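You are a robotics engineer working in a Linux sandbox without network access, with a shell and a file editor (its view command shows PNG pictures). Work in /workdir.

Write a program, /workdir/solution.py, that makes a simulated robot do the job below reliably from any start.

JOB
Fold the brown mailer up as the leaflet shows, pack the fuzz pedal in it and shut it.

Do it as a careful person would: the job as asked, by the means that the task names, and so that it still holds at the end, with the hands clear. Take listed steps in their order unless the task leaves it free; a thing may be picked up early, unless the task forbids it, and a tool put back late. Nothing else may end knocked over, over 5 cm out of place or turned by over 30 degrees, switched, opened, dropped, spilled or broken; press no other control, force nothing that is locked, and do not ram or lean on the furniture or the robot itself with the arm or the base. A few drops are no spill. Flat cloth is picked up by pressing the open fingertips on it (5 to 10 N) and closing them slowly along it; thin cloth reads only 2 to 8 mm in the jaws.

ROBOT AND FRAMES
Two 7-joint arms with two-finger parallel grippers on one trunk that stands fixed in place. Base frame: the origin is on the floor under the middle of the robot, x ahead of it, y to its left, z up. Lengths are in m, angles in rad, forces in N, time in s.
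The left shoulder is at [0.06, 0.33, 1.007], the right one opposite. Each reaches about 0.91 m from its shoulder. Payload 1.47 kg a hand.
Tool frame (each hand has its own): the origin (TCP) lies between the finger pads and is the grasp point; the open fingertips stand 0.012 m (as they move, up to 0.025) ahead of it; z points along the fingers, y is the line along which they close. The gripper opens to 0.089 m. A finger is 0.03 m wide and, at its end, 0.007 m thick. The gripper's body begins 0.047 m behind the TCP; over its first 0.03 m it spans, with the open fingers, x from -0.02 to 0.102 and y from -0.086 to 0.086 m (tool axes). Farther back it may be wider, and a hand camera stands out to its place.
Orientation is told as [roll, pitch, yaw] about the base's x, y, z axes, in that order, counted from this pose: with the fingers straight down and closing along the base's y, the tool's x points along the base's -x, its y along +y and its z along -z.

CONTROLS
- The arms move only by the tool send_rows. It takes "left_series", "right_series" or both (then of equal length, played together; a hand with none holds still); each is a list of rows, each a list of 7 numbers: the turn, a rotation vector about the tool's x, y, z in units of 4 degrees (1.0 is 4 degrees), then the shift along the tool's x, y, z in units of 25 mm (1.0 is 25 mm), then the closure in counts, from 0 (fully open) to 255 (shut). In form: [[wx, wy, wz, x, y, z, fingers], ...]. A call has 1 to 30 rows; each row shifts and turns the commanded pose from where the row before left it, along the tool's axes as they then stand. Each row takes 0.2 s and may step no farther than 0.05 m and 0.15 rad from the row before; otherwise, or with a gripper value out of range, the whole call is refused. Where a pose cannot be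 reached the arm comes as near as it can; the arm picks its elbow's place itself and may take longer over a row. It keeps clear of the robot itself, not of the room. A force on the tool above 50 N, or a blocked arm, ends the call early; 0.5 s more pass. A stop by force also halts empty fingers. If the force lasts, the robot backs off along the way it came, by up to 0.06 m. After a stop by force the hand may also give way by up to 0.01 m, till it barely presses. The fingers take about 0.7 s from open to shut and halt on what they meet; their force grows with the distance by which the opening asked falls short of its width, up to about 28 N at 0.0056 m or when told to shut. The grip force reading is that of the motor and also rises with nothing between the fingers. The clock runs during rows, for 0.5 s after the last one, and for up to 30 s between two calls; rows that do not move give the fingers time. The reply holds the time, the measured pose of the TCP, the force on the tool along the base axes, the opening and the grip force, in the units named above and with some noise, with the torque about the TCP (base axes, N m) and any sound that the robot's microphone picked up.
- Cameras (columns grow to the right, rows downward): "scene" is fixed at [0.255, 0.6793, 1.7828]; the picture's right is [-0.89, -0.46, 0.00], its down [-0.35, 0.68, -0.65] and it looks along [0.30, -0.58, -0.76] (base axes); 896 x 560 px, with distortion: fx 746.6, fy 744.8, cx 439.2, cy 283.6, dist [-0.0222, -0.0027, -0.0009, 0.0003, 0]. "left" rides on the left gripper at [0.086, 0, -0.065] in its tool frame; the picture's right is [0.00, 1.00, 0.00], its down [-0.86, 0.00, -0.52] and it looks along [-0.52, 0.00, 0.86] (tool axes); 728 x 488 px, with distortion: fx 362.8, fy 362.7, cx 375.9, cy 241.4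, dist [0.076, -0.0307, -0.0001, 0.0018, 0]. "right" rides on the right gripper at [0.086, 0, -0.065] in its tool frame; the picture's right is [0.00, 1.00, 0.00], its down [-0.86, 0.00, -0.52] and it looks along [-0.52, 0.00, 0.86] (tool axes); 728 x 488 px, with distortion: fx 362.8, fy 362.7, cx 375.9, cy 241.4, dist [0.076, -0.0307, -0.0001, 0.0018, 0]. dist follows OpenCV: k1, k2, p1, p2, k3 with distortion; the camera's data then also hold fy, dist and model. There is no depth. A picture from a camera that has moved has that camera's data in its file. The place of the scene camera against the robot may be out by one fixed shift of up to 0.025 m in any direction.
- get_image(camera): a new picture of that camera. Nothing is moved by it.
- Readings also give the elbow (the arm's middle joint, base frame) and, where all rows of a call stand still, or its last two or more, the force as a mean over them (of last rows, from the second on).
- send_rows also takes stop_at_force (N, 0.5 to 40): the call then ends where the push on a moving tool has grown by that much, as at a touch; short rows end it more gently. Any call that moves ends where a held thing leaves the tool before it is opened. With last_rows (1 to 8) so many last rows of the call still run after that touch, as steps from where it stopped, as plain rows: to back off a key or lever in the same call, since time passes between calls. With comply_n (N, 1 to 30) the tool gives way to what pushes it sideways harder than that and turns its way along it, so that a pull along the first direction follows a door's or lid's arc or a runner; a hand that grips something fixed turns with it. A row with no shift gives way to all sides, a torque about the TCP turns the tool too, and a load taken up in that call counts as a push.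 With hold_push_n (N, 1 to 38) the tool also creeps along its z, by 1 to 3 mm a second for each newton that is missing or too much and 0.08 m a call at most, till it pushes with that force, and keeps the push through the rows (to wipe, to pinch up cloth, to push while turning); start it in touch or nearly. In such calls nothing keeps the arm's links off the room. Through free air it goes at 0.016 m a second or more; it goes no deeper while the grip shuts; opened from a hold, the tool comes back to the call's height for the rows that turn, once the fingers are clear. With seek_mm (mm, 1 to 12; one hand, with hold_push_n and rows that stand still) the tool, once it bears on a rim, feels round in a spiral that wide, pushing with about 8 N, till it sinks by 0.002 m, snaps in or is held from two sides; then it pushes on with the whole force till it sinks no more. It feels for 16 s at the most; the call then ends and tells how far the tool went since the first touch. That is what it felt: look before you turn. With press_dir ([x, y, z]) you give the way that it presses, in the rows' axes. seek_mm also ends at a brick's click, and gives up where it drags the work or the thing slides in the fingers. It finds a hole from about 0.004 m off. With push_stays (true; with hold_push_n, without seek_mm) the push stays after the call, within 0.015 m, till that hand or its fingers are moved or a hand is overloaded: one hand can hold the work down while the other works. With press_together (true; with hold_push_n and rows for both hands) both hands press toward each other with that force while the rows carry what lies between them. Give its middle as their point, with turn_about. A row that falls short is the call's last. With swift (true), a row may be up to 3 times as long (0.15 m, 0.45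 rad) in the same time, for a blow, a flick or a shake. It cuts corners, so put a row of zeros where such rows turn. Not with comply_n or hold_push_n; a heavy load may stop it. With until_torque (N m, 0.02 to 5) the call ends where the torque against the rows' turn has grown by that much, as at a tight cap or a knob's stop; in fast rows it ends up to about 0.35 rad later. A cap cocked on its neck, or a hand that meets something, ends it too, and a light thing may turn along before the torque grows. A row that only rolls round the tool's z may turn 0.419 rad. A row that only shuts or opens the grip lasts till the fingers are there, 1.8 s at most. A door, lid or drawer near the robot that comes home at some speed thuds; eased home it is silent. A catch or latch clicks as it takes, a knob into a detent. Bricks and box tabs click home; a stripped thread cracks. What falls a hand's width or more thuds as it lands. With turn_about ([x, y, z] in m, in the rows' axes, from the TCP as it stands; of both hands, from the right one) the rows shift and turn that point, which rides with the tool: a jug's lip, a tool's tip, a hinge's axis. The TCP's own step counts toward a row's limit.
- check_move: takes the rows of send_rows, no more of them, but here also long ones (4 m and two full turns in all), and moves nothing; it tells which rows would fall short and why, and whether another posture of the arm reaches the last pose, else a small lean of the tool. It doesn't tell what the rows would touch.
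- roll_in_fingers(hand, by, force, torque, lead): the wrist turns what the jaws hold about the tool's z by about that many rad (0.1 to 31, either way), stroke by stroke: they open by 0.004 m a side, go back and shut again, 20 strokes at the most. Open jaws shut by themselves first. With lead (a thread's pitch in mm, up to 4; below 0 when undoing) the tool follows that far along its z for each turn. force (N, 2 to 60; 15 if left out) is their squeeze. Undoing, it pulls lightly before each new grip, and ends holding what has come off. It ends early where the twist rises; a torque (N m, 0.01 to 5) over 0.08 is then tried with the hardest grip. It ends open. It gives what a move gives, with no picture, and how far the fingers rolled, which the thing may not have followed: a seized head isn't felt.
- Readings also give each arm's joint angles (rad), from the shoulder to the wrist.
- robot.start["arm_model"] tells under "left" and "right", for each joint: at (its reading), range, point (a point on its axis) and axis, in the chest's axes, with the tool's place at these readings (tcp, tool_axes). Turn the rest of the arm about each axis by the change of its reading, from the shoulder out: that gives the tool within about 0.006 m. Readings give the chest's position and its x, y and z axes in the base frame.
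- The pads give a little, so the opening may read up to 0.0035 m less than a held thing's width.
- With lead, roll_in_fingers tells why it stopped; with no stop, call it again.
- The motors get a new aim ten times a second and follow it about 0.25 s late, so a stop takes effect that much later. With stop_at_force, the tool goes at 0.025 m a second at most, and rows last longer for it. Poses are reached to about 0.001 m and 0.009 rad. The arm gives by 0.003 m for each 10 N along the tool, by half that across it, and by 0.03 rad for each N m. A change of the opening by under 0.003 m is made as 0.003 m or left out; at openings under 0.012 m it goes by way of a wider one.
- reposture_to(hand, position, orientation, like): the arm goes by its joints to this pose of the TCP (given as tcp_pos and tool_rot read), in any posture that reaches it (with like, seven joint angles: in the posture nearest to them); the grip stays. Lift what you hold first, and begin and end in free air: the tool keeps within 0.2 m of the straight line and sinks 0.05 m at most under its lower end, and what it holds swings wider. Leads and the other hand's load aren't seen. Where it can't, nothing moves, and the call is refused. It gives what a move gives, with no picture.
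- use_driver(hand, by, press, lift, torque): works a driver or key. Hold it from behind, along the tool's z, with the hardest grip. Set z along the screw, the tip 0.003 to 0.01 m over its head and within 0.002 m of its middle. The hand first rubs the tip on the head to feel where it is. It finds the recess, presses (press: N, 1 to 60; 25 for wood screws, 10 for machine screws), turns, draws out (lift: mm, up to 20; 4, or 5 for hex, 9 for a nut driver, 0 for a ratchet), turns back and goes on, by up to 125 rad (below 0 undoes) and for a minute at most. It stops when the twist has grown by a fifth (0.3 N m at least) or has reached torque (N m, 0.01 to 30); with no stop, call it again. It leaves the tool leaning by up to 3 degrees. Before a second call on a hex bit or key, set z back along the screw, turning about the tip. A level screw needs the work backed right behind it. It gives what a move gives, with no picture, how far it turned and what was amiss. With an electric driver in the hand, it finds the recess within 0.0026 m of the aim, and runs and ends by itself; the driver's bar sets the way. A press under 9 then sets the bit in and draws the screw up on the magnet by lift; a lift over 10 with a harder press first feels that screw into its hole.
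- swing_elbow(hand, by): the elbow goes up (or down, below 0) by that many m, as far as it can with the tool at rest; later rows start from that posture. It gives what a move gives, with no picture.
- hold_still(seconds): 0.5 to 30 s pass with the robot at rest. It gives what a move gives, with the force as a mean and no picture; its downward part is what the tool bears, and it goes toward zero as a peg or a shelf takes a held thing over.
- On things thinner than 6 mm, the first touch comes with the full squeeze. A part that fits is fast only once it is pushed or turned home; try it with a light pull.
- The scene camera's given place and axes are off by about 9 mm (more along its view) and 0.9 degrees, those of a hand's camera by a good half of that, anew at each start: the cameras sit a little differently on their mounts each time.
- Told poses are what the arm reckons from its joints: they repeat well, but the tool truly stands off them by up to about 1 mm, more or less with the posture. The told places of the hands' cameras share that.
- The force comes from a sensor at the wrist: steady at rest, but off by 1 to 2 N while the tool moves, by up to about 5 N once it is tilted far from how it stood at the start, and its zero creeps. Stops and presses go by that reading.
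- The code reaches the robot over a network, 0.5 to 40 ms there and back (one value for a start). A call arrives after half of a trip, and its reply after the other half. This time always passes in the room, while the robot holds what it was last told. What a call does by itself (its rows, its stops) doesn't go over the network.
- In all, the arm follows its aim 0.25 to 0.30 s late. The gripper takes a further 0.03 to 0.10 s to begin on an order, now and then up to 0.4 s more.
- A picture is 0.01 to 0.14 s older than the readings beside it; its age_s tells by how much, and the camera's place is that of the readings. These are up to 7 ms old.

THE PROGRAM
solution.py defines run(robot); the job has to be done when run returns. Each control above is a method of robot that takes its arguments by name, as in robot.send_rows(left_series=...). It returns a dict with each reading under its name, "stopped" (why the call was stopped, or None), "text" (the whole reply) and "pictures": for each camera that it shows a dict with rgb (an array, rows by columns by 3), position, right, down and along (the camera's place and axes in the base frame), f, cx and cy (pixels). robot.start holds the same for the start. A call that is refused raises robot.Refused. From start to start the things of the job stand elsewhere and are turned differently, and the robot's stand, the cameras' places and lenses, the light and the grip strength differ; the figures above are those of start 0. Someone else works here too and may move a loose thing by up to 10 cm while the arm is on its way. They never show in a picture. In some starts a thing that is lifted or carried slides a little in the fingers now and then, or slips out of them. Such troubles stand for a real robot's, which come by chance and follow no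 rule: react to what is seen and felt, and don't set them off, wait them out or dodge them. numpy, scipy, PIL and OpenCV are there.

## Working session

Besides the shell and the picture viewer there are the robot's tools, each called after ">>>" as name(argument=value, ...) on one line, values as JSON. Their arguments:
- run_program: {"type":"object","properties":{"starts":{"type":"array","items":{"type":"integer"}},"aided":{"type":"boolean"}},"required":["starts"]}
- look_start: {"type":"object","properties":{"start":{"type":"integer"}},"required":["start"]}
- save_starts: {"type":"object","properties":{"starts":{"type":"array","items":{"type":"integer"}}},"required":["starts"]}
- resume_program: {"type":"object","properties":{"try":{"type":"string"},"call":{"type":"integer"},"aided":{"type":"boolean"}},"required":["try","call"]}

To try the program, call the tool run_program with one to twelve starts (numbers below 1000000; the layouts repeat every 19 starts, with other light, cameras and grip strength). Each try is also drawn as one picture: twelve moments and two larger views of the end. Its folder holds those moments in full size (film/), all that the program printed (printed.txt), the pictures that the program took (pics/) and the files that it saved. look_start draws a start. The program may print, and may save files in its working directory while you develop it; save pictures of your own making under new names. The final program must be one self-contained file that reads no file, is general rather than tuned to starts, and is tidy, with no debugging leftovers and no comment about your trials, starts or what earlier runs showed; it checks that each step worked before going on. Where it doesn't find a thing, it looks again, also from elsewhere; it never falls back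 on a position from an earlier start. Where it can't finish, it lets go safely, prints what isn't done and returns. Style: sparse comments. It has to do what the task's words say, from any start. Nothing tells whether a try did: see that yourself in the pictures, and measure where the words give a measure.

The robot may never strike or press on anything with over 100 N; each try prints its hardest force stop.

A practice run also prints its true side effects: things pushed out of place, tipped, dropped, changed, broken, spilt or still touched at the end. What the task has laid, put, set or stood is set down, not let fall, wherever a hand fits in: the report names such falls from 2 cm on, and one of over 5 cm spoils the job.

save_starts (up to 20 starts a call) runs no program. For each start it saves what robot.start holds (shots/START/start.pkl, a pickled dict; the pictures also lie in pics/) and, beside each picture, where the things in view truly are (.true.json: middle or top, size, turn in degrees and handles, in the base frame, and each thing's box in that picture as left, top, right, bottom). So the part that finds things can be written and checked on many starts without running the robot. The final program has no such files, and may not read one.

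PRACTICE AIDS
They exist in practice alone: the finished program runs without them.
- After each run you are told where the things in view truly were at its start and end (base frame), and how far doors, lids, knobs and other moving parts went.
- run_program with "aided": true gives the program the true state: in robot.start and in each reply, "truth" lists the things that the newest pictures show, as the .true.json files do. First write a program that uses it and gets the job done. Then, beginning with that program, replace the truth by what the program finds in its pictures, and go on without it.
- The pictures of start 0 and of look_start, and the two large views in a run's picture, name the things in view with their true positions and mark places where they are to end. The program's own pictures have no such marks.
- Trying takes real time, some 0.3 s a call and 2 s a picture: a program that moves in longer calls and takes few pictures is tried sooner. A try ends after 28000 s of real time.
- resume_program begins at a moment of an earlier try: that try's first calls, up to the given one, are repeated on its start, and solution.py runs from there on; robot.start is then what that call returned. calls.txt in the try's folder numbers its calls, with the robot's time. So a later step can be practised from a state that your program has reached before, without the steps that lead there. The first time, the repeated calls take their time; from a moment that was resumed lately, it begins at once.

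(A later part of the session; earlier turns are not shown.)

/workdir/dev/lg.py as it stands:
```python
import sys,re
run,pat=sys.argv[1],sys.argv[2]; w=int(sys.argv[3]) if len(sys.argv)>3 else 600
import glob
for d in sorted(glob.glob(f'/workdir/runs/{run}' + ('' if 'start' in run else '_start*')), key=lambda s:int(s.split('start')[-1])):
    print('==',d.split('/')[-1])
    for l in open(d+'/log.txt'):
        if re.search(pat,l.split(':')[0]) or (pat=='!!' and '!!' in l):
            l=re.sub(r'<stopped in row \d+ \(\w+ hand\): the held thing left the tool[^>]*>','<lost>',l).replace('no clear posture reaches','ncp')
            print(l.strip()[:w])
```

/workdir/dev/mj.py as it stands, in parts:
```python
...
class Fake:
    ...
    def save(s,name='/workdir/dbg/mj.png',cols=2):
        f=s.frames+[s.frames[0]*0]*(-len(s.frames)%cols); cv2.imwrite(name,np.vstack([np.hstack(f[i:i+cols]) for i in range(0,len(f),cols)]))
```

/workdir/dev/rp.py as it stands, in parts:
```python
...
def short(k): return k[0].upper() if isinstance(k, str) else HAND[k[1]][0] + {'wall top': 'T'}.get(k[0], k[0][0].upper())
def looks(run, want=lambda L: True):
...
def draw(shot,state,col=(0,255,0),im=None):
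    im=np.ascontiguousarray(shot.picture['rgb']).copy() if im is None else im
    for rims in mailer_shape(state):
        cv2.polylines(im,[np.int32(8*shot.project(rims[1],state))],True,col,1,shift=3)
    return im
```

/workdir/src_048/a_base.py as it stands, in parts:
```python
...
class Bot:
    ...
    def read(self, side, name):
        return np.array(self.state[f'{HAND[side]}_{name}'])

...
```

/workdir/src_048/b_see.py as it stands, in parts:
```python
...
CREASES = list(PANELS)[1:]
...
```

```bash
cd /workdir; sed -n 331,780p src/d_job.py; cat src/e_run.py
```

```text
        spots = [self.place(x, y, yaw) for x in np.arange(back - 0.04, back - 0.2, -0.015)
                 for y in np.arange(right + 0.03, left - 0.025, 0.015) for yaw in (-60, -30, 0, 30, 60)]
        spot = max(spots, key=merit)
        self.home(-side)
        self.home(side)
        pitch, _ = self.pick(side, lambda pitch, _: [backed(self.grasp(side, spot, pitch), mm) for mm in (0, 180)])
        self.move_pedal(side, spot, pitch)
        self.overlook(side)

    def slide(self, goal):
        """One stroke with the open fingertips. They slip on the card, so they go farther than it is to go.
        It only turns with them while it slides, so a short stroke is drawn out by small circles."""
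        bot, box = self.bot, self.box
        shift, angle = box.local(goal.origin) * (1, 1, 0), wrap(goal.yaw - box.yaw)
        part = min(1, 150 / (norm(shift) + 1), 66 / (abs(angle) + 0.1))
        shift, angle = shift * part, angle * part
        spot = vec(0, 25, 0) - 0.3 * shift * (1, 0.8, 0)
        spot[1] = max(spot[1], 10)
        shift = shift + turn(Z, angle) @ spot - spot
        side = LEFT if box.at(spot + shift / 2)[1] > 0.02 else RIGHT
        table = self.place(*box.at(spot)[:2])
        end, twist = table.local(box.at(spot + shift / GRIP_SLIDING)), angle / GRIP_TURNING
        circles = max(0, round(abs(twist) / 30 - norm(end) / 100 + 0.3))

        def pose(t, z):
            circling = turn(Z, np.sign(twist) * 360 * circles * t) @ X * 15 * (circles and 0 < t < 1)
            return table.tool(end * t + circling + z * Z, turn(Z, twist * (t - 0.5)) @ lean(0, 0, Y), OPEN)

        card = 3 + self.land(side, pose(0, 3), 15, then=[pose(0.5, 0), pose(1, 0)])
        bot.move(side, pose(0, card - 4.5), speed=0.02, rest=1)
        bot.move(side, *[pose(t, card - 4.5) for t in np.linspace(0, 1, 8 * circles + 3)[1:]], speed=0.08, rest=1)
        bot.move(side, pose(1, card + 12), speed=0.04)
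        bot.move(side, pose(1, 150))
        self.overlook(side)

    def in_place(self, slack=1):
        miss, angle = self.edge_place.local(self.box.origin), wrap(self.edge_place.yaw - self.box.yaw)
        return abs(miss[0]) < 15 * slack and abs(miss[1]) < 5 * slack and abs(angle) < 4 * slack

    def square_up(self, slack):
        moves = 0
        for _ in range(14):
            spare = self.room()
            if spare(self.eyes.pedal) < -10 * moves and not self.in_place(2):
                self.clear_way(spare)
                moves += 1
            elif self.in_place(slack):
                return
            else:
                self.slide(self.route()[0])
        raise Trouble("the blank won't come to the table's edge")

    def lay_out(self):
        """Slides the blank to the table's edge, lid away from the robot, and gauges the cameras on it."""
        self.survey()
        self.square_up(3)
        if not self.eyes.calibrated:
            shots = []
            for side in HAND:
                self.home(-side)
                self.home(side, 90)
                for camera in (-side * X, Y, side * X):
                    shots += self.shot(side, self.box.tool(vec(0, 30, 255) + 50 * camera, lean(0, 0, camera), OPEN))
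            self.eyes.calibrate(shots)
            self.eyes.find_pedal(shots)
        if not self.eyes.calibrated:
            raise Trouble("the cameras' views of the blank don't agree")
        self.square_up(1)
        self.home(LEFT)
        self.home(RIGHT, 270)

    def crease_back(self, side):
        """The front is lifted from the table's edge while the back wall is held down, so the lid ends raised."""
        if not self.in_place(1.4):
            self.lay_out()
        self.pin(-side, -30, 78, lean(-35, 18, Y))
        self.see(side)
        if not self.in_place(1.4):
            raise Trouble('the blank has been moved')
        bot, box, R, pressing = self.bot, self.box, lean(0, -self.slant, X), lean(20, 0, X)

        def pose(a):
            return box.tool(behind(vec(0, 44, 1.5), -Y, Z, 143.5, a, R, 16), R)

        up = [pose(a) for a in range(0, 91, 5)]
        over = [box.tool((0, -115, 90), lean(0, -20, X)), box.tool((20, -100, 150), lean(10, -5, X)), box.tool((70, -10, 150), pressing)]
        self.reach(side, pose(-3), back=45, via=[box.tool((20, -70, 130), lean(0, -10, X))], then=up + over)
        bot.move(side, *up, speed=0.1, rest=2)
        bot.move(side, *map(pose, range(85, 29, -5)), speed=0.15)
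        bot.move(side, *over)
        self.release()
        bot.move(side, box.tool((45, 18, 60), pressing))
        self.press(side, 45, 18, pressing, deep=4)
        self.pin(-side, -45, 20, lean(-40, 0, -Y))
        self.let_up(side)

    @property
    def slant(self):
        """How far the hand that gets under the front wall may lean back and stay clear of the robot's body."""
        return np.interp(self.box.origin[0], [0.365, 0.39], [22, 30])

    def fold_front(self, side):
        self.pin(-side, -45, 20, lean(-40, 0, -Y))
        bot, box, start = self.bot, self.box, round(self.fold['front'])

        def pose(a):
            R = lean(np.interp(a, [80, 110], [0, 10]), np.interp(a, [0, 20, 80, 110], [-self.slant, -30, -30, -25]), X)
            return box.tool(behind(vec(15, -44, 1.5), -Y, Z, 55.5, a, R, 14), R)

        up = [pose(a) for a in [*range(start - 5, 146, 5), 150]]
        self.reach(side, pose(start - 10), back=45, via=[box.tool((35, -70, 130), lean(0, -10, X))], then=up)
        bot.move(side, *up, speed=0.06, rest=2)
        bot.move(side, *map(pose, range(145, 59, -10)), speed=0.1)
        self.withdraw(side, 20, via=[box.tool((40, -80, 130), lean(10, -10, X))])

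    def fold_back(self, side):
        self.pin(-side, -120 * side, -5, lean(-40 * side, 0, -Y))
        self.see(side)
        bot, box, R, start = self.bot, self.box, lean(30 * side, 0, side * X), round(self.fold['back'])

        def pose(a):
            return box.tool(behind(vec(0, 44, 1.5), Y, Z, 186, a, R, 22), R)

        first, up = pose(start - 6), [pose(a) for a in [*range(start, 146, 5), 148]]
        clear = first[0] + 0.01 * box.R[:, 1], *first[1:]
        self.reach(side, first, back=0, via=[backed(clear, 60), clear], then=up)
        bot.move(side, *up, speed=0.1, rest=2)
        bot.move(side, *map(pose, range(140, 59, -10)), speed=0.15)
        self.withdraw(side, 60)

    def fold_ears(self, side):
        self.begin(side)
        box, R = self.box, lean(52 * side, 0, -Y)
        for end, wall in ((-1, 'front'), (1, 'back')):
            hinge, out, inward = vec(72 * side, end * (44 + 15 * cos(self.fold[wall])), 15), side * X, -end * Y

            def pose(a):
                along, back = out * cos(a) + inward * sin(a), out * sin(a) - inward * cos(a)
                radius = np.interp(a, [30, 80], [34, 27])
                return box.tool(hinge + radius * along + back * (1.5 - (FINGER[:48] @ R.T @ back).min()), R)

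            push = [pose(a) for a in range(-15, 151, 5)]
            self.reach(side, pose(-20), then=push)
            self.bot.move(side, *push, speed=0.06, rest=2)
            self.bot.move(side, *map(pose, range(150, 69, -10)), speed=0.1)
            self.withdraw(side, 60)

    def jaws(self, side, u, z, width):
        return self.box.tool(((u + width / 2) * side, -3, z), lean(0, -12, -Y), width)

    def straight_roll(self, side):
        """Poses that raise a straight side flap by its end, and the strokes (poses, speed, rest) that take it over."""
        def pose(a):
            R = lean(side * np.interp(a, [40, 90], [35, 20]), 0, -Y)
            return self.box.tool(behind(vec(75.5 * side, 0, 1.5), side * X, Z, 119, a, R, np.interp(a, [20, 60], [28, 20])), R)

        def jaws(*places):
            return [self.jaws(side, *place) for place in places]

        return [pose(a) for a in range(20, 61, 5)], [
            ([pose(a) for a in range(65, 96, 5)], 0.08, 1),
            ([self.box.tool((62 * side, -3, 100), lean(15 * side, -12, -Y)), *jaws((45, 88, 0))], 0.05, 0),
            (jaws(*[(45, 88, width) for width in range(5, 51, 5)]), 0.2, 2),
            (jaws((38, 72, 50), (38, 57, 50), (40, 45, 50), (42, 35, 48)), 0.03, 1),
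            (jaws((48, 24, 38), (56, 17, 26)), 0.012, 0)]

    def bent_roll(self, side):
        """The same for a flap that has sprung back half rolled: the outer finger stays behind its root."""
        def pose(a, width, slant):
            tip = vec(75.5 + 42 * cos(a) + 2 * sin(a) - width / 2 * cos(slant), -3, 42 * sin(a) + width / 2 * sin(slant))
            return self.box.tool(tip * (side, 1, 1), lean(slant * side, -12, -Y), width)

        return [pose(a, 0, min(58, 28 + 0.6 * a)) for a in range(20, 56, 5)], [
            ([pose(55, width, 58) for width in range(3, 43, 3)], 0.2, 2),
            ([pose(a, 42, 80 - 0.4 * a) for a in range(58, 89, 5)], 0.03, 0),
            ([pose(88, 42, slant) for slant in range(40, -1, -5)], 0.03, 1),
            ([self.jaws(side, *place) for place in ((43, 33, 39), (49, 24, 33), (56, 17, 26))], 0.012, 0)]

    def roll_over(self, side):
        """The holding hand tilts the box, a finger gets under the side flap and rolls it over the ears."""
        self.begin(side)
        bot, rolled = self.bot, self.fold['outer wall', -side] > 60
        far = 77 if rolled else 194
        lifted = self.held.moved((0, 0, 2), turn(Y, -side * np.degrees(np.arcsin(50 / (far + 194)))), (-side * far, 0, 0))
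        bent = self.fold['wall top', side] + self.fold['inner wall', side] > 32
        rise, strokes = self.bent_roll(side) if bent else self.straight_roll(side)
        self.reach(side, self.box.tool((222 * side, 0, 14), lean(35 * side, 0, -Y)),
                   then=[rise[0], rise[-1], *[poses[-1] for poses, _, _ in strokes], self.jaws(side, 60, 72, 0), self.on_wall(side, 50)])
        bot.move(-side, self.wall_pose(-side, box=lifted), speed=0.05, rest=2)
        bot.move(side, rise[0], speed=0.08)
        bot.move(-side, self.wall_pose(-side), speed=0.04, rest=1)
        bot.move(side, *rise[1:], speed=0.08)
        self.wall = self.fold['front'] = 90
        bot.move(-side, self.wall_pose(-side), speed=0.03, rate=0.3)
        for poses, speed, rest in strokes:
            bot.move(side, *poses, speed=speed, rest=rest)
        for z in (14, 10, 10):
            bot.move(side, self.jaws(side, 62, z, 16), self.jaws(side, 72.5, z, 0), speed=0.012, rest=4)
            width = bot.width(side)
            bot.move(side, self.jaws(side, 59, z, 25), rest=3)
            if width < 11.5:
                break
        bot.move(side, self.jaws(side, 60, 72, 25), speed=0.1)
        if not 7 < width < 11.5:
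            raise Trouble(f'the {HAND[side]} wall is not rolled over')
        for z in (56, 53, 50, 47):
            bot.move(side, self.on_wall(side, 72), speed=0.1, rest=3)
            bot.move(side, self.on_wall(side, z), speed=0.02, rest=2)
            if bot.clicks > rolled:
                return self.withdraw(side, 40)
        raise Trouble("the wall's tab has not clicked into its slot")

    def roll(self, side):
        if self.fold['outer wall', side] < 80:
            self.roll_over(side)
        self.eyes.lock({**side_wall(side, 90, 88, 91), 'front': 90})
        self.see(side)

    def on_wall(self, side, z, u=72, slant=15):
        return self.box.tool((u * side, 0, z), lean(slant * side, -5, -Y))

    def seat(self, side):
        """Presses a rolled wall fully home. That has to wait till the back wall's ears are under its top."""
        self.begin(side)
        high, near, home = (self.on_wall(side, z, 69, 6) for z in (90, 64, 50))
        self.reach(side, high, back=0, then=[home])
        self.bot.move(side, near, speed=0.1)
        self.bot.move(side, home, speed=0.02, rest=2)
        self.withdraw(side, 60)

    def square_back(self, side):
        """A finger comes in from the side, under the lid's wing, and pushes the back wall upright, where its ears hold it."""
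        self.begin(side)
        box, R, start = self.box, lean(68 * side, 0, Z), round(min(self.fold['back'], 80))

        def pose(a):
            gap = 1.5 - (FINGER @ R.T @ vec(0, sin(a), -cos(a))).min()
            return box.tool((58 * side, 44 + (gap + 26.5 * cos(a)) / sin(a), 28), R)

        push = [pose(a) for a in [*range(start - 5, 96, 5), 98]]
        self.reach(side, pose(start - 10), back=80, via=[box.tool((220 * side, 90, 120), R)], then=push)
        self.bot.move(side, *push, speed=0.02, rest=2)
        self.bot.move(side, pose(start - 5), speed=0.04)
        self.withdraw(side, 100)

    def open_lid(self, side):
        self.begin(side)
        box = self.box

        def pose(a):
            R = lean(20 * side, np.interp(a, [0, 60], [-15, -5]), -Y)
            length = np.interp(a, [20, 60], [131, 105])
            return box.tool(behind(LID_HINGE + 25 * side * X, -Y, Z, length, 90 + a, R, 20), R)

        push = [pose(a) for a in range(-20, 91, 5)]
        self.reach(side, pose(-25), back=30, then=push)
        self.bot.move(side, *push, speed=0.08, rest=2)
        self.bot.move(side, *map(pose, range(90, 29, -10)), speed=0.1)
        self.withdraw(side, 60)

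    def fold_tuck(self, side):
        self.begin(side)
        bot, box, lid, start = self.bot, self.box, self.fold['lid'], round(self.fold['tuck'])

        def pose(a, width=0):
            along = upward(lid + a)
            return box.tool(LID_HINGE + 85 * upward(lid) + 27 * along + 44 * side * X, axes(-side * X, -along), width)

        self.reach(side, pose(start, 44), back=60, then=[pose(55), pose(105)])
        bot.move(side, pose(start), speed=0.02, rest=4)
        bot.move(side, *map(pose, range(start + 5, 103, 5)), pose(105), rate=0.5, rest=2)
        bot.move(side, *map(pose, range(95, 54, -10)))
        bot.grip(side, 24)
        self.withdraw(side, 70)

    def fold_wing(self, side):
        """A fingertip pushes the wing up, then the jaws press it flat against the lid."""
        self.begin(side)
        bot, box, lid, out = self.bot, self.box, self.fold['lid'], side * X

        def place(give):
            along, inward = upward(lid + give), upward(lid + give + 90)
            return LID_HINGE + 64.5 * out + 36 * along, inward, axes(-sin(80) * out - cos(80) * along, along)

        def push(a):
            hinge, inward, R = place(np.interp(a, [0, 20, 50, 85], [0, 24, 24, 12]))
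            back = out * sin(a) - inward * cos(a)
            edge = hinge + 28 * (out * cos(a) + inward * sin(a))
            return box.tool(edge + back * (1.5 - (FINGER[:48] @ R.T @ back).min()), R)

        def jaws(a, width=None):
            hinge, inward, R = place(np.interp(a, [85, 120], [12, 0]))
            front = 28 * sin(a) - 1.5 * cos(a)
            width = front + np.interp(a, [120, 150], [22, 1.5]) if width is None else width
            return box.tool(hinge + (28 * cos(a) + 1.5 * sin(a) + 2) * out + (front - width / 2) * inward, R, width)

        self.reach(side, push(-25), back=40, then=[push(20), push(85), jaws(120), jaws(170)])
        bot.move(side, *map(push, range(-20, 86, 5)), speed=0.06)
        bot.move(side, *[jaws(85, w) for w in range(0, 50, 5)], jaws(85), rest=2)
        bot.move(side, *map(jaws, range(90, 171, 5)), speed=0.02, rest=2)
        bot.move(side, (*jaws(176)[:2], 0), speed=0.02, rest=4)
        bot.move(side, *map(jaws, range(160, 74, -10)), speed=0.04)
        self.withdraw(side, 50)

    def pedal_inside(self):
        offset, angle = self.box.local(self.eyes.pedal.origin), wrap(2 * (self.eyes.pedal.yaw - self.box.yaw)) / 2
        return abs(offset[0]) < 12 and abs(offset[1]) + abs(angle) * 0.8 < 16

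    def pack(self):
        """A pedal that the hand can only take at a slant is first set down beside the box."""
        self.release()
        side = RIGHT if self.box.local(self.eyes.pedal.origin)[0] > -60 else LEFT

        def over(z, u=0, v=-2):
            return self.box.tool((u * side, v, z), lean(0, 0, side * X), 43)

        def way_in():
            return [over(28, 160, -14), over(85, 160, -14), over(85, 0, -14), over(85)]

        def beside(u, v, slanted):
            return self.box.moved((u * side, v, 0), turn(Z, (110 if slanted else 30) * side))

        def to_box(pitch, roll):
            pedal, slanted = self.eyes.pedal, pitch or roll
            u, v, _ = self.box.local(pedal.origin)
            if self.in_box(pedal.origin):
                places = [(pedal, 76), (Frame(self.box.at((165 * side, -14, 0)), pedal.R), 76)]
            else:
                places = [(beside(max(u * side, 172), v, slanted), 18), (beside(165, 10, slanted), 18)]
            return [raised(self.grasp(side, place, pitch), height) for place, height in places] + way_in() * (not slanted)

        self.home(-side)
        self.home(side)
        for _ in range(3):
            pitch, roll = self.pick(side, to_box)
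            self.carry(side, *to_box(pitch, roll)[:3])
            if not pitch and not roll:
                break
            self.move_pedal(side, beside(155, 10, True), pitch)
        else:
            raise Trouble("the pedal can't be taken from above")
        self.see(-side)
        self.carry(side, *way_in(), rest=2)
        if self.carry(side, over(24), speed=0.025, touch=5):
            self.carry(side, *way_in()[::-1])
            raise Trouble("the pedal won't go into the box")
        self.set_down(side, over(12))
        self.bot.move(side, self.parked(side, *self.bot.aim[side][1:]))
        if not self.eyes.find_pedal(self.see(side)) or not self.pedal_inside():
            raise Trouble("the pedal doesn't lie in the middle of the box")

    def shut(self, side):
        """The rear finger brings the lid down, while the front one keeps the tuck flap bent in."""
        self.release()
        self.see(side)
        bot, hold = self.bot, lean(-14, 0, -X)
        self.reach(LEFT, self.box.tool((-82, -2, 75), hold, 56), then=[self.box.tool((-82, -2, 48), hold, 56)])
        bot.move(LEFT, self.box.tool((-82, -2, 48), hold, 56), speed=0.02, rest=2)
        box, start = self.box, min(round(self.fold['lid']), 45)

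        def jaws(rear, across, width):
            R = turn(across, -12) @ axes(np.cross(X, across), X)
            return box.tool(rear + across * width / 2 + 25 * X - 15 * R[:, 0], R, width)

        def pushing(lid, tilt, width):
            across = upward(90 + tilt)
            if lid < 10:
                return jaws(LID_HINGE + 85 * upward(lid) + 11 * upward(180 + tilt) - 1.5 * across, across, width)
            outer = upward(lid - 90)
            rear = LID_HINGE + np.interp(lid, [10, 45], [74, 63]) * upward(lid) + 1.5 * outer
            return jaws(rear + outer * max(0, 6 * across @ outer), across, width)

        def tucking(lid, tuck, radius):
            rear = LID_HINGE + 63 * upward(lid) + 1.5 * upward(lid - 90)
            front = LID_HINGE + 85 * upward(lid) + radius * upward(lid + tuck) + 1.5 * upward(lid + tuck - 90)
            return jaws(rear, unit(front - rear), norm(front - rear))

        self.reach(side, pushing(start - 10, 0, np.interp(start, [0, 35], [62, 86])), back=70,
                   then=[pushing(45, 0, 80), tucking(47, 30, 58), tucking(47, 116, 28), tucking(67, 116, 21), pushing(96, 0, 44)])
        bot.move(side, *[pushing(a, 0, np.interp(a, [0, 35], [62, 80])) for a in range(start, 46, 5)], speed=0.08)
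        bot.move(side, tucking(47, 30, 60), tucking(47, 25, 50), speed=0.03, rest=2)
        bot.move(side, tucking(47, 30, 40), speed=0.02, rest=2)
        bot.move(side, *[tucking(47, a, np.interp(a, [60, 116], [38, 28])) for a in range(48, 117, 4)], speed=0.02, rest=3)
        bot.move(side, *[tucking(a, 116, np.interp(a, [47, 67], [28, 21])) for a in range(49, 68, 2)], speed=0.02, rest=1)
        bot.move(side, pushing(68, 20, 44), speed=0.02, rest=2)
        bot.move(side, *[pushing(a, np.interp(a, [68, 85], [20, 0]), 44) for a in range(70, 97, 2)], speed=0.02, rest=3)
        bot.move(side, raised(bot.aim[side], 25), speed=0.02)
        self.withdraw(side, 50)
        self.let_up(LEFT)

    def attempt(self, what, step, side=None, changes=()):
        """Runs a step till it ends without trouble. The creases that it changes are looked at before it starts anew."""
        for again in range(4):
            try:
                if again and self.eyes.calibrated:
                    self.see(side or LEFT, {name: self.fold[name] for name in ('front', 'back', 'lid')} | dict(changes))
                return step(side) if side else step()
            except self.troubles as trouble:
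                print(f'Could not yet {what}: {trouble}')
                self.let_go()
        raise Trouble(f'could not {what}')

    def crease(self, what, step, side, expected, slack):
        """Runs a folding step till the pictures show its creases at their expected angles, less the slack."""
        def done():
            return all((self.fold[name] - angle) * np.sign(angle) > -slack for name, angle in expected.items())

        def checked(side):
            for _ in range(2):
                if not done():
                    before = {name: self.fold[name] for name in expected}
                    step(side)
                    self.fold.update(expected)
                    self.see(side, before)
            if not done():
                raise Trouble("the crease doesn't hold")

        self.attempt(what, checked, side, expected)

    def fold_up(self):
        self.crease('raise the lid', self.crease_back, RIGHT, {'back': 37}, 15)
        self.crease('fold up the front wall', self.fold_front, RIGHT, {'front': 74}, 12)
        near = LEFT if self.box.origin[1] > -0.02 else RIGHT
        self.crease('fold up the back wall', self.fold_back, near, {'back': 69}, 11)
        for side in (-near, near):
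            ears = {('front ear', side): 76, ('back ear', side): 76}
            self.crease(f'fold in the {HAND[side]} ears', self.fold_ears, side, ears, 18)
        for side in (near, -near):
            self.attempt(f'roll over the {HAND[side]} wall', self.roll, side, side_wall(side, 35, 45, 10))
        self.crease('square the back wall', self.square_back, -near, {'back': 90}, 7)
        self.eyes.lock({'back': 89.5})
        self.crease('bend back the lid', self.open_lid, -near, {'lid': -43}, 8)
        for side in (-near, near):
            self.attempt(f'press the {HAND[side]} wall home', self.seat, side)
            if side == near:
                self.crease('fold the tuck flap', self.fold_tuck, side, {'tuck': 53}, 13)
            self.crease(f'fold the {HAND[side]} wing of the lid', self.fold_wing, side, {('wing', side): 95}, 10)

    def stages(self):
        return {
            'lay out the blank': lambda: self.attempt("slide the blank to the table's edge", self.lay_out),
            'fold up the mailer': self.fold_up,
            'pack the pedal': lambda: self.attempt('put the pedal in the box', self.pack),
            'shut the mailer': lambda: self.crease('shut the lid', self.shut, RIGHT, {'lid': 91, 'tuck': 90}, 6)}


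def run(robot):
    job = Job(robot)
    left = job.stages()
    try:
        for name, stage in list(left.items()):
            stage()
            del left[name]
    except Exception as trouble:
        print('Stopped:', trouble)
    job.let_go()
    print('Not done: ' + ', '.join(left) if left else 'The mailer is folded up, packed and shut.')
```

```bash
cd /workdir; cat src/y_log.py; cat dev/rp.py; cat /tmp/r1.py; cat dev/km.py; cat dev/kall.sh; cat dev/cn.py; cat mk.sh; cat dev/ed.py
```

```text
import sys, pickle, json
KEYS = {'front wall': 'front', 'back wall': 'back', 'lid': 'lid', 'tuck flap': 'tuck'}
for s_, n_ in HAND.items():
    KEYS.update({n_ + ' ' + a.replace('wing', 'lid wing'): (a, s_) for a in ('wing', 'front ear', 'back ear', 'outer wall', 'wall top', 'inner wall')})
def short(k): return k[0].upper() if isinstance(k, str) else HAND[k[1]][0] + {'wall top': 'T'}.get(k[0], k[0][0].upper())
KNOWN = {}; LOG = open('log.txt', 'w')
def log(*a): print(*a, file=LOG, flush=True)
def note_truth(r):
    t = r.get('truth') or []
    for x in (t['things'] if isinstance(t, dict) else t): KNOWN[x['name']] = x
def true_state():
    m = KNOWN['brown mailer']
    return dict(x=m['centre'][0], y=m['centre'][1], yaw=m['yaw'], **{}) | {v: KNOWN['brown mailer ' + k]['now'] for k, v in KEYS.items() if 'brown mailer ' + k in KNOWN}
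class Spy:
    """dev only: logs calls, truth changes and joints"""
    def __init__(s, robot):
        s.r = robot; s.start = dict(robot.start); s.start = s.start if 'left_tcp_pos' in s.start else dict(robot.hold_still(seconds=0.5)); s.n = 0; s.last = {}; s.Refused = robot.Refused; s.fn = None; s.q = []; s.line = []; s.fmax = {}; s.t = 0; s.pics = []
        if not s.start.get('arm_model'): s.start['arm_model'] = pickle.load(open('/workdir/shots/0/start.pkl', 'rb'))['arm_model']
        note_truth(s.start)
    def step(s):
        f = sys._getframe(2); names = []
        while f:
            if isinstance(f.f_locals.get('self'), Job): names.append(f.f_code.co_name)
            f = f.f_back
        names = [n for n in names if n not in ('fold_up', 'work', 'attempt', 'crease', 'checked', 'close', '<lambda>', 'square_up', 'begin')][::-1]
        if len(names) > 1 and names[0] in ('lay_out', 'pack', 'roll') and names[1] not in ('home', 'shot', 'carry', 'release'): return names[1]
        return names[0] if names else '-'
    def flush(s):
        if s.fn: log(f'{s.n0}-{s.n} t{s.t:.0f} {s.fn}:', ' '.join(s.line), '| F', *[f'{h[0]}{v:.0f}' for h, v in s.fmax.items()])
        s.line = []; s.fmax = {}; s.n0 = s.n + 1
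    def __getattr__(s, name):
        def call(**k):
            fn = s.step()
            if fn != s.fn: s.flush(); s.fn = fn
            r = getattr(s.r, name)(**k)
            if name == 'check_move':
                if 'short' in r['text']: s.line.append('{' + re.sub(r' \(1 is at the shoulder\)|hand would fall short|row [\d, ]+', '', r['text'])[:90] + '}')
                return r
            s.n += 1; note_truth(r); s.t = r.get('time_s', s.t)
            ch = []
            if name == 'get_image': s.pics.append(s.n)
            if 'brown mailer' in KNOWN:
                for key, v in true_state().items():
                    if key in CREASES and abs(v - s.last.get(key, 0)) > 6: ch.append(f'{short(key)}{v:.0f}'); s.last[key] = v
                m = KNOWN['brown mailer']; b = np.r_[np.array(m['centre']) * 1000, m['yaw']]
                if np.abs(b - s.last.get('b', 0)).max() > 2.1: ch.append('@%.0f,%.0f,%.0f/%.0f' % tuple(b)); s.last['b'] = b
            if 'fuzz pedal' in KNOWN:
                m = KNOWN['fuzz pedal']; b = np.r_[np.array(m['centre']) * 1000, m['yaw'], m['tilt']]
                if np.abs(b - s.last.get('p', 0)).max() > 3: ch.append('P%.0f,%.0f,%.0f/%.0f/%.0f' % tuple(b)); s.last['p'] = b
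            for h in HAND.values():
                if (h + '_series' in k and name == 'send_rows') or k.get('hand') == h:
                    s.fmax[h] = max(s.fmax.get(h, 0), norm(r[h + '_contact_force']))
                    s.q.append((s.n, fn, h, *[np.round(r.get(h + a, 0), 4).tolist() for a in ('_tcp_pos', '_tool_rot', '_joint angles', '_contact_force', '_grip_width', '_grip_force')]))
            keep = [l for l in r.get('text', '').split('\n') if l and not l.startswith(('left_', 'right_', 'chest', 'time_s', 'left joints allow', 'right joints allow', 'stops so far'))]
            if keep and name != 'get_image': ch.append('<' + ('touch' if 'as much as was asked' in ' '.join(keep) else ' | '.join(keep)[:110]) + '>')
            if ch: s.line.append(f'[{s.n}]' + ','.join(ch))
            return r
        return call
    def done(s):
        s.flush(); json.dump(s.q, open('q.json', 'w'))
def restore(job, run, n):
    L = [l for l in pickle.load(open(f'/workdir/runs/{run}/looks.pkl', 'rb')) if l['n'] <= n][-1]; e = job.eyes; assert L['n'] == n, L['n']
    e.state.update(L['after']); e.mat, e.edge, e.white, e.calibrated = L['mat'], L['edge'], L['white'], L['cal']; e.locked = L.get('locked', set())
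    e.pedal = Frame(L['pedal'][0], turn(Z, L['pedal'][1])); job.pinned, job.holder, held, job.wall = L['job'][:4]
    job.held = held and Frame(*held); job.bot.aim = L['aim']; job.bot.clicks = L.get('clicks', 2); job.bot.robot.n = n
def trial(robot, body):
    spy = Spy(robot); job = Job(spy); eyes = job.eyes; looks = []
    fm, fp, cal, settle = eyes.find_mailer, eyes.find_pedal, eyes.calibrate, eyes.settle; Q = []
    def err(doubt=()):
        if 'brown mailer' not in KNOWN: return ''
        t = true_state(); e = eyes.state
        return '%.0f,%.0f/%.1f' % (1000 * (e['x'] - t['x']), 1000 * (e['y'] - t['y']), wrap(e['yaw'] - t['yaw'])) + ''.join(
            f' {short(k)}={e[k]:.0f}({t[k]:.0f})' for k in CREASES if k in t and (k in doubt or (isinstance(k, str) and abs(e[k] - t[k]) > 3.5)))
    def settle2(*a): r = settle(*a); Q.append(r[0]); return r
    def keep(kind, shots, before, doubt=()):
        looks.append(dict(n=spy.n, kind=kind, calls=spy.pics[-len(shots):], sides=[s.side for s in shots], before=before, after=dict(eyes.state), doubt=list(doubt), truth=true_state() if KNOWN else None,
                          mat=eyes.mat, edge=eyes.edge, white=eyes.white, cal=eyes.calibrated, pedal=eyes.pedal and (eyes.pedal.origin, eyes.pedal.yaw), job=(job.pinned, job.holder, job.held and (job.held.origin, job.held.R), job.wall), aim=dict(job.bot.aim), clicks=job.bot.clicks, locked=set(eyes.locked)))
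        pickle.dump(looks, open('looks.pkl', 'wb'))
    def fm2(shots, doubt=(), **k):
        Q.clear(); b = dict(eyes.state); ok = fm(shots, doubt, **k); spy.line.append(f'(q{max(Q):.2f}{"*" * (len(Q) > 1)} {err(doubt)})'); keep('m', shots, b, doubt); return ok
    def fp2(shots):
        ok = fp(shots); p = KNOWN.get('fuzz pedal')
        spy.line.append('(p-)' if not ok else '(p%.0f,%.0f/%.0f)' % (*(1000 * (eyes.pedal.origin - p['centre'])[:2]), wrap(2 * (eyes.pedal.yaw - p['yaw'])) / 2) if p else '(p)'); return ok
    def cal2(shots):
        b = dict(eyes.state); cal(shots); spy.line.append(f'(cal{len(shots)} {eyes.calibrated} {err()} z{eyes.state["z"]:.4f} edge{eyes.edge:.3f})'); keep('c', shots, b)
    eyes.find_mailer, eyes.find_pedal, eyes.calibrate, eyes.settle = fm2, fp2, cal2, settle2
    def print2(*a): spy.line.append('!!' + ' '.join(map(str, a))[:200]); sys.stdout.write(f'[{spy.n}] ' + ' '.join(map(str, a))[:200] + '\n')
    globals()['print'] = lambda *a, **k: __import__('builtins').print(*a, **k) if k else print2(*a)
    try: body(job); print('END ok', spy.t)
    except Trouble as e: print('TROUBLE', e)
    finally: spy.done()
"""replay of looks: exec(open('dev/rp.py').read()); for L,shots,eyes in looks('043_start4')"""
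import pickle, json, os, glob, sys
from PIL import Image
for n_ in ('a_base','b_see','c_eyes'): exec(open(f'/workdir/src/{n_}.py').read())
def short(k): return k[0].upper() if isinstance(k, str) else HAND[k[1]][0] + {'wall top': 'T'}.get(k[0], k[0][0].upper())
def looks(run, want=lambda L: True):
    d=f'/workdir/runs/{run}'; n=0; ns=[]
    for l in open(d+'/calls.txt'):
        p=l.split()
        if p and p[-1]!='check_move':
            n+=1
            if p[-1]=='get_image': ns.append(n)
    fs=sorted([f for f in glob.glob(d+'/pics/*.png') if not os.path.basename(f).startswith('000_')],key=lambda f:int(os.path.basename(f).split('_')[0]))
    assert len(fs)==len(ns),(len(fs),len(ns))
    pic=dict(zip(ns,fs))
    for L in pickle.load(open(d+'/looks.pkl','rb')):
        if L['kind']!='m' or not want(L): continue
        shots=[]
        for c,s in zip(L['calls'],L['sides']):
            p={k:np.array(v) if isinstance(v,list) else v for k,v in json.load(open(pic[c][:-4]+'.json')).items()}
            p['rgb']=np.array(Image.open(pic[c]).convert('RGB')); shots.append(Shot(s,p,L['white'][s]))
        e=Eyes(None); e.state.update(L['before']); e.mat,e.edge,e.white,e.calibrated,e.locked=L['mat'],L['edge'],L['white'],L['cal'],set(L['locked'])
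        yield L,shots,e
def draw(shot,state,col=(0,255,0),im=None):
    im=np.ascontiguousarray(shot.picture['rgb']).copy() if im is None else im
    for rims in mailer_shape(state):
        cv2.polylines(im,[np.int32(8*shot.project(rims[1],state))],True,col,1,shift=3)
    return im
exec(open('/workdir/dev/rp.py').read())
def sw(side,*a): return dict(zip([('outer wall', side), ('wall top', side), ('inner wall', side)], a))
def show(e,s,t): return ' '.join('%.0f(%.0f)'%(e.state[k],t.get(k,-1)) for k in sw(s,0,0,0))
Ls=list(looks('048_start20',lambda L:L['n']>273))
for L,shots,e in Ls:
    e.state.update(sw(1,0,0,0)); e.state.update(x=0.446,y=0.097)
    d={n:e.state[n] for n in('front','back','lid')}|sw(1,35,45,10)
    print(L['n'],e.find_mailer(shots,d),show(e,1,L['truth']),end=' ; ')
    for _ in range(2): e.find_mailer(shots,{}); print(show(e,1,L['truth']),end=' ; ')
    print()
for run in ('048_start21','048_start26','048_start56'):
    done=set()
    for L,shots,e in looks(run,lambda L:any(L['before']['outer wall',s]>80 for s in HAND) and L['before']['lid']>-20 and L['before']['back']<85):
        s=L['sides'][0]
        if L['before']['outer wall',s]<80 or s in done: continue
        done.add(s); e.locked-=set(sw(s,0,0,0)); e.state.update(sw(s,0,0,0))
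        d={n:e.state[n] for n in('front','back','lid')}|sw(s,35,45,10)
        print(run,L['n'],s,e.find_mailer(shots,d),show(e,s,L['truth']))
"""kinematic mock: python dev/km.py LAYOUT..."""
import sys,time,pickle,numpy as np
G={}; exec(''.join(open(f'/workdir/src/{n}.py').read() for n in ('a_base','b_see','c_eyes','d_job')),G); globals().update(G)
LAY=pickle.load(open('/workdir/dev/layouts.pkl','rb'))
def stack():
    f=sys._getframe(1); names=[]
    while f: names.append(f.f_code.co_name); f=f.f_back
    return names
STEPS=('slide','clear_way','lay_out','crease_back','fold_front','fold_back','hold','fold_ears','roll','square_back','seat','open_lid','pack','fold_tuck','fold_wing','shut')
def step():
    n=stack(); return ('see ' if 'see' in n or 'overlook' in n else '')+next((s for s in n if s in STEPS),'-')
def seg(a,b,c,d):
    t=np.linspace(0,1,8)[:,None]; return np.linalg.norm((a+t*(b-a))[:,None]-(c+t*(d-c))[None],axis=2).min()
class Mock:
    class Refused(Exception): pass
    def __init__(s,k):
        st=pickle.load(open(f'/workdir/shots/{k}/start.pkl','rb')); s.st={k:st[k] for k in('arm_model','chest position')}
        s.arm={h:Arm(st['arm_model'][h],np.array(st['chest position'])) for h in HAND.values()}; s.q={h:np.array(st[h+'_joint angles']) for h in s.arm}
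        s.cmd={h:s.arm[h].forward(s.q[h])[:2] for h in s.arm}; s.w={h:0.0889 for h in s.arm}; s.t=0; s.room={}; s.rep={}; s.near={}; s.start=s.reply()
    def reply(s,stopped=None,text=''):
        r=dict(s.st,stopped=stopped,text=text,time_s=s.t)
        for h in s.arm: r.update({h+'_tcp_pos':s.cmd[h][0],h+'_tool_rot':Rotation.from_matrix(s.cmd[h][1]@DOWN).as_euler('xyz'),h+'_grip_width':s.w[h],h+'_joint angles':s.q[h],h+'_contact_force':np.zeros(3)})
        return r
    def poses(s,h,rows):
        p,R=s.cmd[h]
        for r in np.array(rows): p=p+R@r[3:6]*0.025; R=R@spin(np.radians(4*r[:3])); yield p,R,r[6]
    def check_move(s,**k): return {'text':''}
    def send_rows(s,stop_at_force=None,**k):
        (h,rows),=k.items(); h=h[:-7]; n=stack(); key=step()+'/'+h[0]; a=s.arm[h]
        for i,(p,R,g) in enumerate(list(s.poses(h,rows))):
            s.t+=0.2; s.cmd[h]=p,R; s.q[h],el=a.follow(s.q[h],(p,R),12); room=-1 if el is None else min(*(s.q[h]-a.range[:,0]),*(a.range[:,1]-s.q[h]))
            if room<s.room.get(key,(0.3,))[0]: s.room[key]=(room,s.q[h].round(1))
            s.w[h]=0.0889*(1-g/255) if g<254 else 0.043 if 'pick' in n or 'carry' in n else 0.0094 if n[2]=='roll_over' else 0.003
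            if stop_at_force==4 and (p+R[:,2]*0.0123)[2]<0.733: return s.reply(f'in row {i+1} as much as was asked')
            if i%3==0:
                L=[]
                for o in s.arm:
                    pp,RR,P,_=s.arm[o].forward(s.q[o]); L.append([(P[3],P[5]),(P[5],pp-0.11*RR[:,2])])
                d=min(seg(*x,*y) for x in L[0] for y in L[1])
                if d<0.15: s.near[key]=min(d,s.near.get(key,1))
        s.t+=0.5
        return s.reply(text='click' if n[2]=='roll_over' and 0.78<(p+R[:,2]*0.0244)[2]<0.79 and g>254 and h==s.job_side() and len(rows)<9 and R[2,2]<-0.95 else '')
    def job_side(s): return HAND[-s.job.holder]
    def reposture_to(s,hand,position,orientation,like):
        R=Rotation.from_euler('xyz',orientation).as_matrix()@DOWN; s.cmd[hand]=np.array(position),R; s.q[hand],room=s.arm[hand].follow(like,s.cmd[hand],40); s.t+=3
        if 'approach' in stack(): s.rep[step()+'/'+hand[0]]=s.rep.get(step()+'/'+hand[0],0)+1
        return s.reply()
for k in map(int,sys.argv[1:]):
    edge,ym,m,yaw,p,py=LAY[k]; r=Mock(k); j=r.job=Job(r); e=j.eyes; t=time.time()
    e.state.update(x=m[0],y=m[1],yaw=yaw); e.edge=edge; e.mat=[[edge+0.024,ym-0.226],[edge+0.424,ym+0.226]]; e.pedal=Frame((*p,0.73),turn(Z,py))
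    e.shoot=lambda s:1; e.find_mailer=e.find_mat=lambda *a,**k:True; e.calibrate=lambda s:setattr(e,'calibrated',True)
    def fp(shots):
        if 'pack' in stack() and 'pick' not in stack() and 'move_pedal' not in stack(): e.pedal=j.box
        return True
    e.find_pedal=fp; slide=j.slide
    def sl(goal):
        ov=j.overlook
        def o(side):
            b=j.box; part=min(1,150/(norm(b.local(goal.origin))+1),66/(abs(wrap(goal.yaw-b.yaw))+0.1)); b=b.toward(goal,part); e.state.update(x=b.origin[0],y=b.origin[1],yaw=b.yaw,z=0.73); ov(side)
        j.overlook=o
        try: slide(goal)
        finally: del j.overlook
    j.slide=sl; mp=j.move_pedal
    def mp2(side,spot,pitch): print('   pedal',HAND[side][0],e.pedal.origin[:2].round(3),round(e.pedal.yaw),'->',spot.origin[:2].round(3),round(spot.yaw),'pitch',pitch,'spare',round(j.room()(spot))) if 'pack' not in stack() else print('   restage',pitch); mp(side,spot,pitch)
    j.move_pedal=mp2
    try: [s() for s in j.stages().values()]; j.let_go(); end='ok'
    except Trouble as x: end=str(x)
    print(f'== {k} {end} t{r.t:.0f} cpu{time.time()-t:.0f} rep',sum(r.rep.values()))
    print('   room',' '.join(f'{a}={b[0]:.2f}{str(b[1].tolist()).replace(chr(32),str()) if b[0]<0.1 else ""}' for a,b in r.room.items() if b[0]<0.2),'| near',' '.join(f'{a}={b:.2f}' for a,b in r.near.items()),flush=True)
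cd /workdir; python dev/km.py 0 1 2 3 4 5 6 7 8 9 > /tmp/k1.txt 2>&1 &  python dev/km.py 10 11 12 13 14 15 16 17 18 > /tmp/k2.txt 2>&1; wait; cat /tmp/k1.txt /tmp/k2.txt | uniq
import sys,pickle
run=sys.argv[1]; n=0; m={}
for l in open(f'/workdir/runs/{run}/calls.txt'):
    p=l.split()
    if p and p[-1]!='check_move': n+=1; m[n]=p[0]
print(' '.join(f"{l['n']}->{m[l['n']]}" for l in pickle.load(open(f'/workdir/runs/{run}/looks.pkl','rb'))))
#!/bin/bash
cd /workdir/src; for n in "$@"; do cat $n.py; done > ../solution.py; python -m py_compile ../solution.py && wc -l ../solution.py
class F:
    def __init__(s,n): s.p=f'/workdir/src/{n}.py'; s.s=open(s.p).read()
    def sub(s,a,b,n=1):
        assert s.s.count(a)>=1,a
        assert n==0 or s.s.count(a)==n,(a,s.s.count(a))
        s.s=s.s.replace(a,b); open(s.p,'w').write(s.s); return s
    def cut(s,a,b,new):
        i=s.s.index(a); j=s.s.index(b,i) if b else len(s.s); s.s=s.s[:i]+new+s.s[j:]; open(s.p,'w').write(s.s); return s
```

```bash
cd /workdir; python dev/lg.py 048_start20 '' 420 | tail -32; python dev/cn.py 048_start20 | tr ' ' '\n' | tail -12 | tr '\n' ' '; cat > /tmp/r2.py <<'E'
exec(open('/workdir/dev/rp.py').read())
ims=[]
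for L,shots,e in looks('048_start20',lambda L:L['n']in(288,)):
    t={**L['after'],**{k:v for k,v in L['truth'].items()}}
    print({short(k):round(v) for k,v in L['truth'].items() if k in CREASES})
    for s in shots[:2]: ims.append(draw(s,t))
Image.fromarray(np.hstack(ims)).save('/tmp/a.png')
E
python /tmp/r2.py
```

```text
== 048_start20
1-8 t13 survey: [1]@459,183,732/-73,P682,21,745/100/0 (q0.88* 4,4/0.4) (p5,4/-1) | F l0 r1
9-28 t51 clear_way: (p6,1/-1) (p6,1/-1) [17]P687,22,745/99/0 [19]P688,22,758/99/0 [20]P698,-49,759/30/0 [21]P698,-49,755/30/0 [22]P698,-49,746/30/0,<touch> (p3,-5/0) (q0.68 3,-2/0.2) (p-) | F l0 r4
29-38 t72 slide: [32]<touch> [34]@429,77,731/-95 (q0.73* -6,-1/0.4) (p-) | F r0 l9
39-56 t107 lay_out: (cal6 True 0,-0/-0.0 z0.7300 edge0.347) (p1,-0/1) | F r1 l1
57-67 t127 slide: [61]<touch> [63]@423,64,731/-90 (q0.67 0,1/-0.6) (p-) | F r1 l10
68-69 t133 lay_out:  | F l0 r1
70-95 t184 crease_back: (q0.63 1,0/0.3) [81]B82,@466,62,781/-90 [82]B37,@433,62,759/-90 [88]@422,62,733/-90 | F l17 r8
96-100 t190 see: (q0.56* 0,0/-0.1 B=35(35)) | F r1
101-109 t212 fold_front: [105]F134,@427,60,731/-88 [106]lF-9,rF-9 [107]F74,lF-1,rF-1 | F r7
110-114 t218 see: (q0.68 0,0/-0.1 F=74(74)) | F r1
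115-134 t263 fold_back: (q0.76 0,-0/-0.1) [131]B138,L14 [132]B72,L3 | F l3 r19
135-139 t269 see: (q0.54* 1,-0/-0.0 B=73(72)) | F l0
140-172 t334 fold_ears: (q0.52 1,-0/0.0) [151]@447,97,732/-90 (q0.65 1,1/-0.2) [161]rF132 [162]rF152 [163]rF80 [168]rB128 [169]rB145 [170]B64,rB76 | F l2 r1
173-177 t339 see: (q0.67 1,1/-0.1 rF=75(79) rB=74(76)) | F r1
178-210 t416 fold_ears: (q0.77 1,-0/-0.1) (q0.62 0,-0/0.0) [199]lF126 [200]lF150 [201]lF78 [206]B74,lB126 [207]B67,lB146 [208]lB76 | F l4 r1
211-215 t422 see: (q0.64 -1,0/-0.0 lF=76(78) lB=75(76)) | F l0
216-234 t459 roll_over: [218]F66,@446,96,752/-90 [220]F73,lO12,lT8,lI7,@447,96,732/-90 [221]lO54 [222]F90,lF86 [223]lB90,lO90 [224]lT40 [226]lT99,lI33 [227]lI60 [228]lT78,lI103 [229]<heard: click> | F l12 r1
235-239 t464 see: (q0.45 -1,0/-0.3) | F l0
240-273 t530 roll_over: (q0.67 -1,-1/0.1) (q0.67 1,0/-0.2) [261]@446,99,748/-90 [263]rO12,rT7,rI6,@446,97,732/-90 [264]rO54 [266]rF90,rB90,rO90 [267]rB76,rO64,@446,184,732/-90 [269]rO40,rT62 [270]rF80,rO17,rT85 [271]rO7,rT79 [272]rT87 [273]rO29,rT52 !!Could not yet roll over the right wall: the right wall is not rolled over | F r5 l2
274-283 t548 let_go: [275]rT45 | F r1 l2
284-289 t564 see: (q0.58* 0,1/0.1 F=90(90) B=62(64) L=3(2) rO=46(30) rT=2(45) rI=2(2)) !!Could not yet roll over the right wall: the right wall has sprung back half rolled | F r1
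290-293 t571 let_go:  | F l0 r1
294-299 t580 see: (q0.79 1,0/0.1 F=90(90) B=63(64) L=2(2) rO=34(30) rT=21(45) rI=22(2)) !!Could not yet roll over the right wall: the right wall has sprung back half rolled | F r1
300-303 t586 let_go:  | F l1 r1
304-309 t595 see: (q0.80 0,-0/0.1 F=90(90) B=63(64) L=3(2) rO=32(30) rT=23(45) rI=23(2)) !!Could not yet roll over the right wall: the right wall has sprung back half rolled | F r1
310-313 t602 let_go: !!TROUBLE could not roll over the right wall | F l0 r1
143->173 157->190 176->213 184->223 193->235 214->260 238->287 246->297 255->309 288->345 298->357 308->369 {'F': 90, 'B': 64, 'L': 2, 'T': 1, 'lW': 0, 'lF': 89, 'lB': 89, 'lO': 90, 'lT': 81, 'lI': 99, 'rW': 0, 'rF': 82, 'rB': 76, 'rO': 30, 'rT': 45, 'rI': 2}
```

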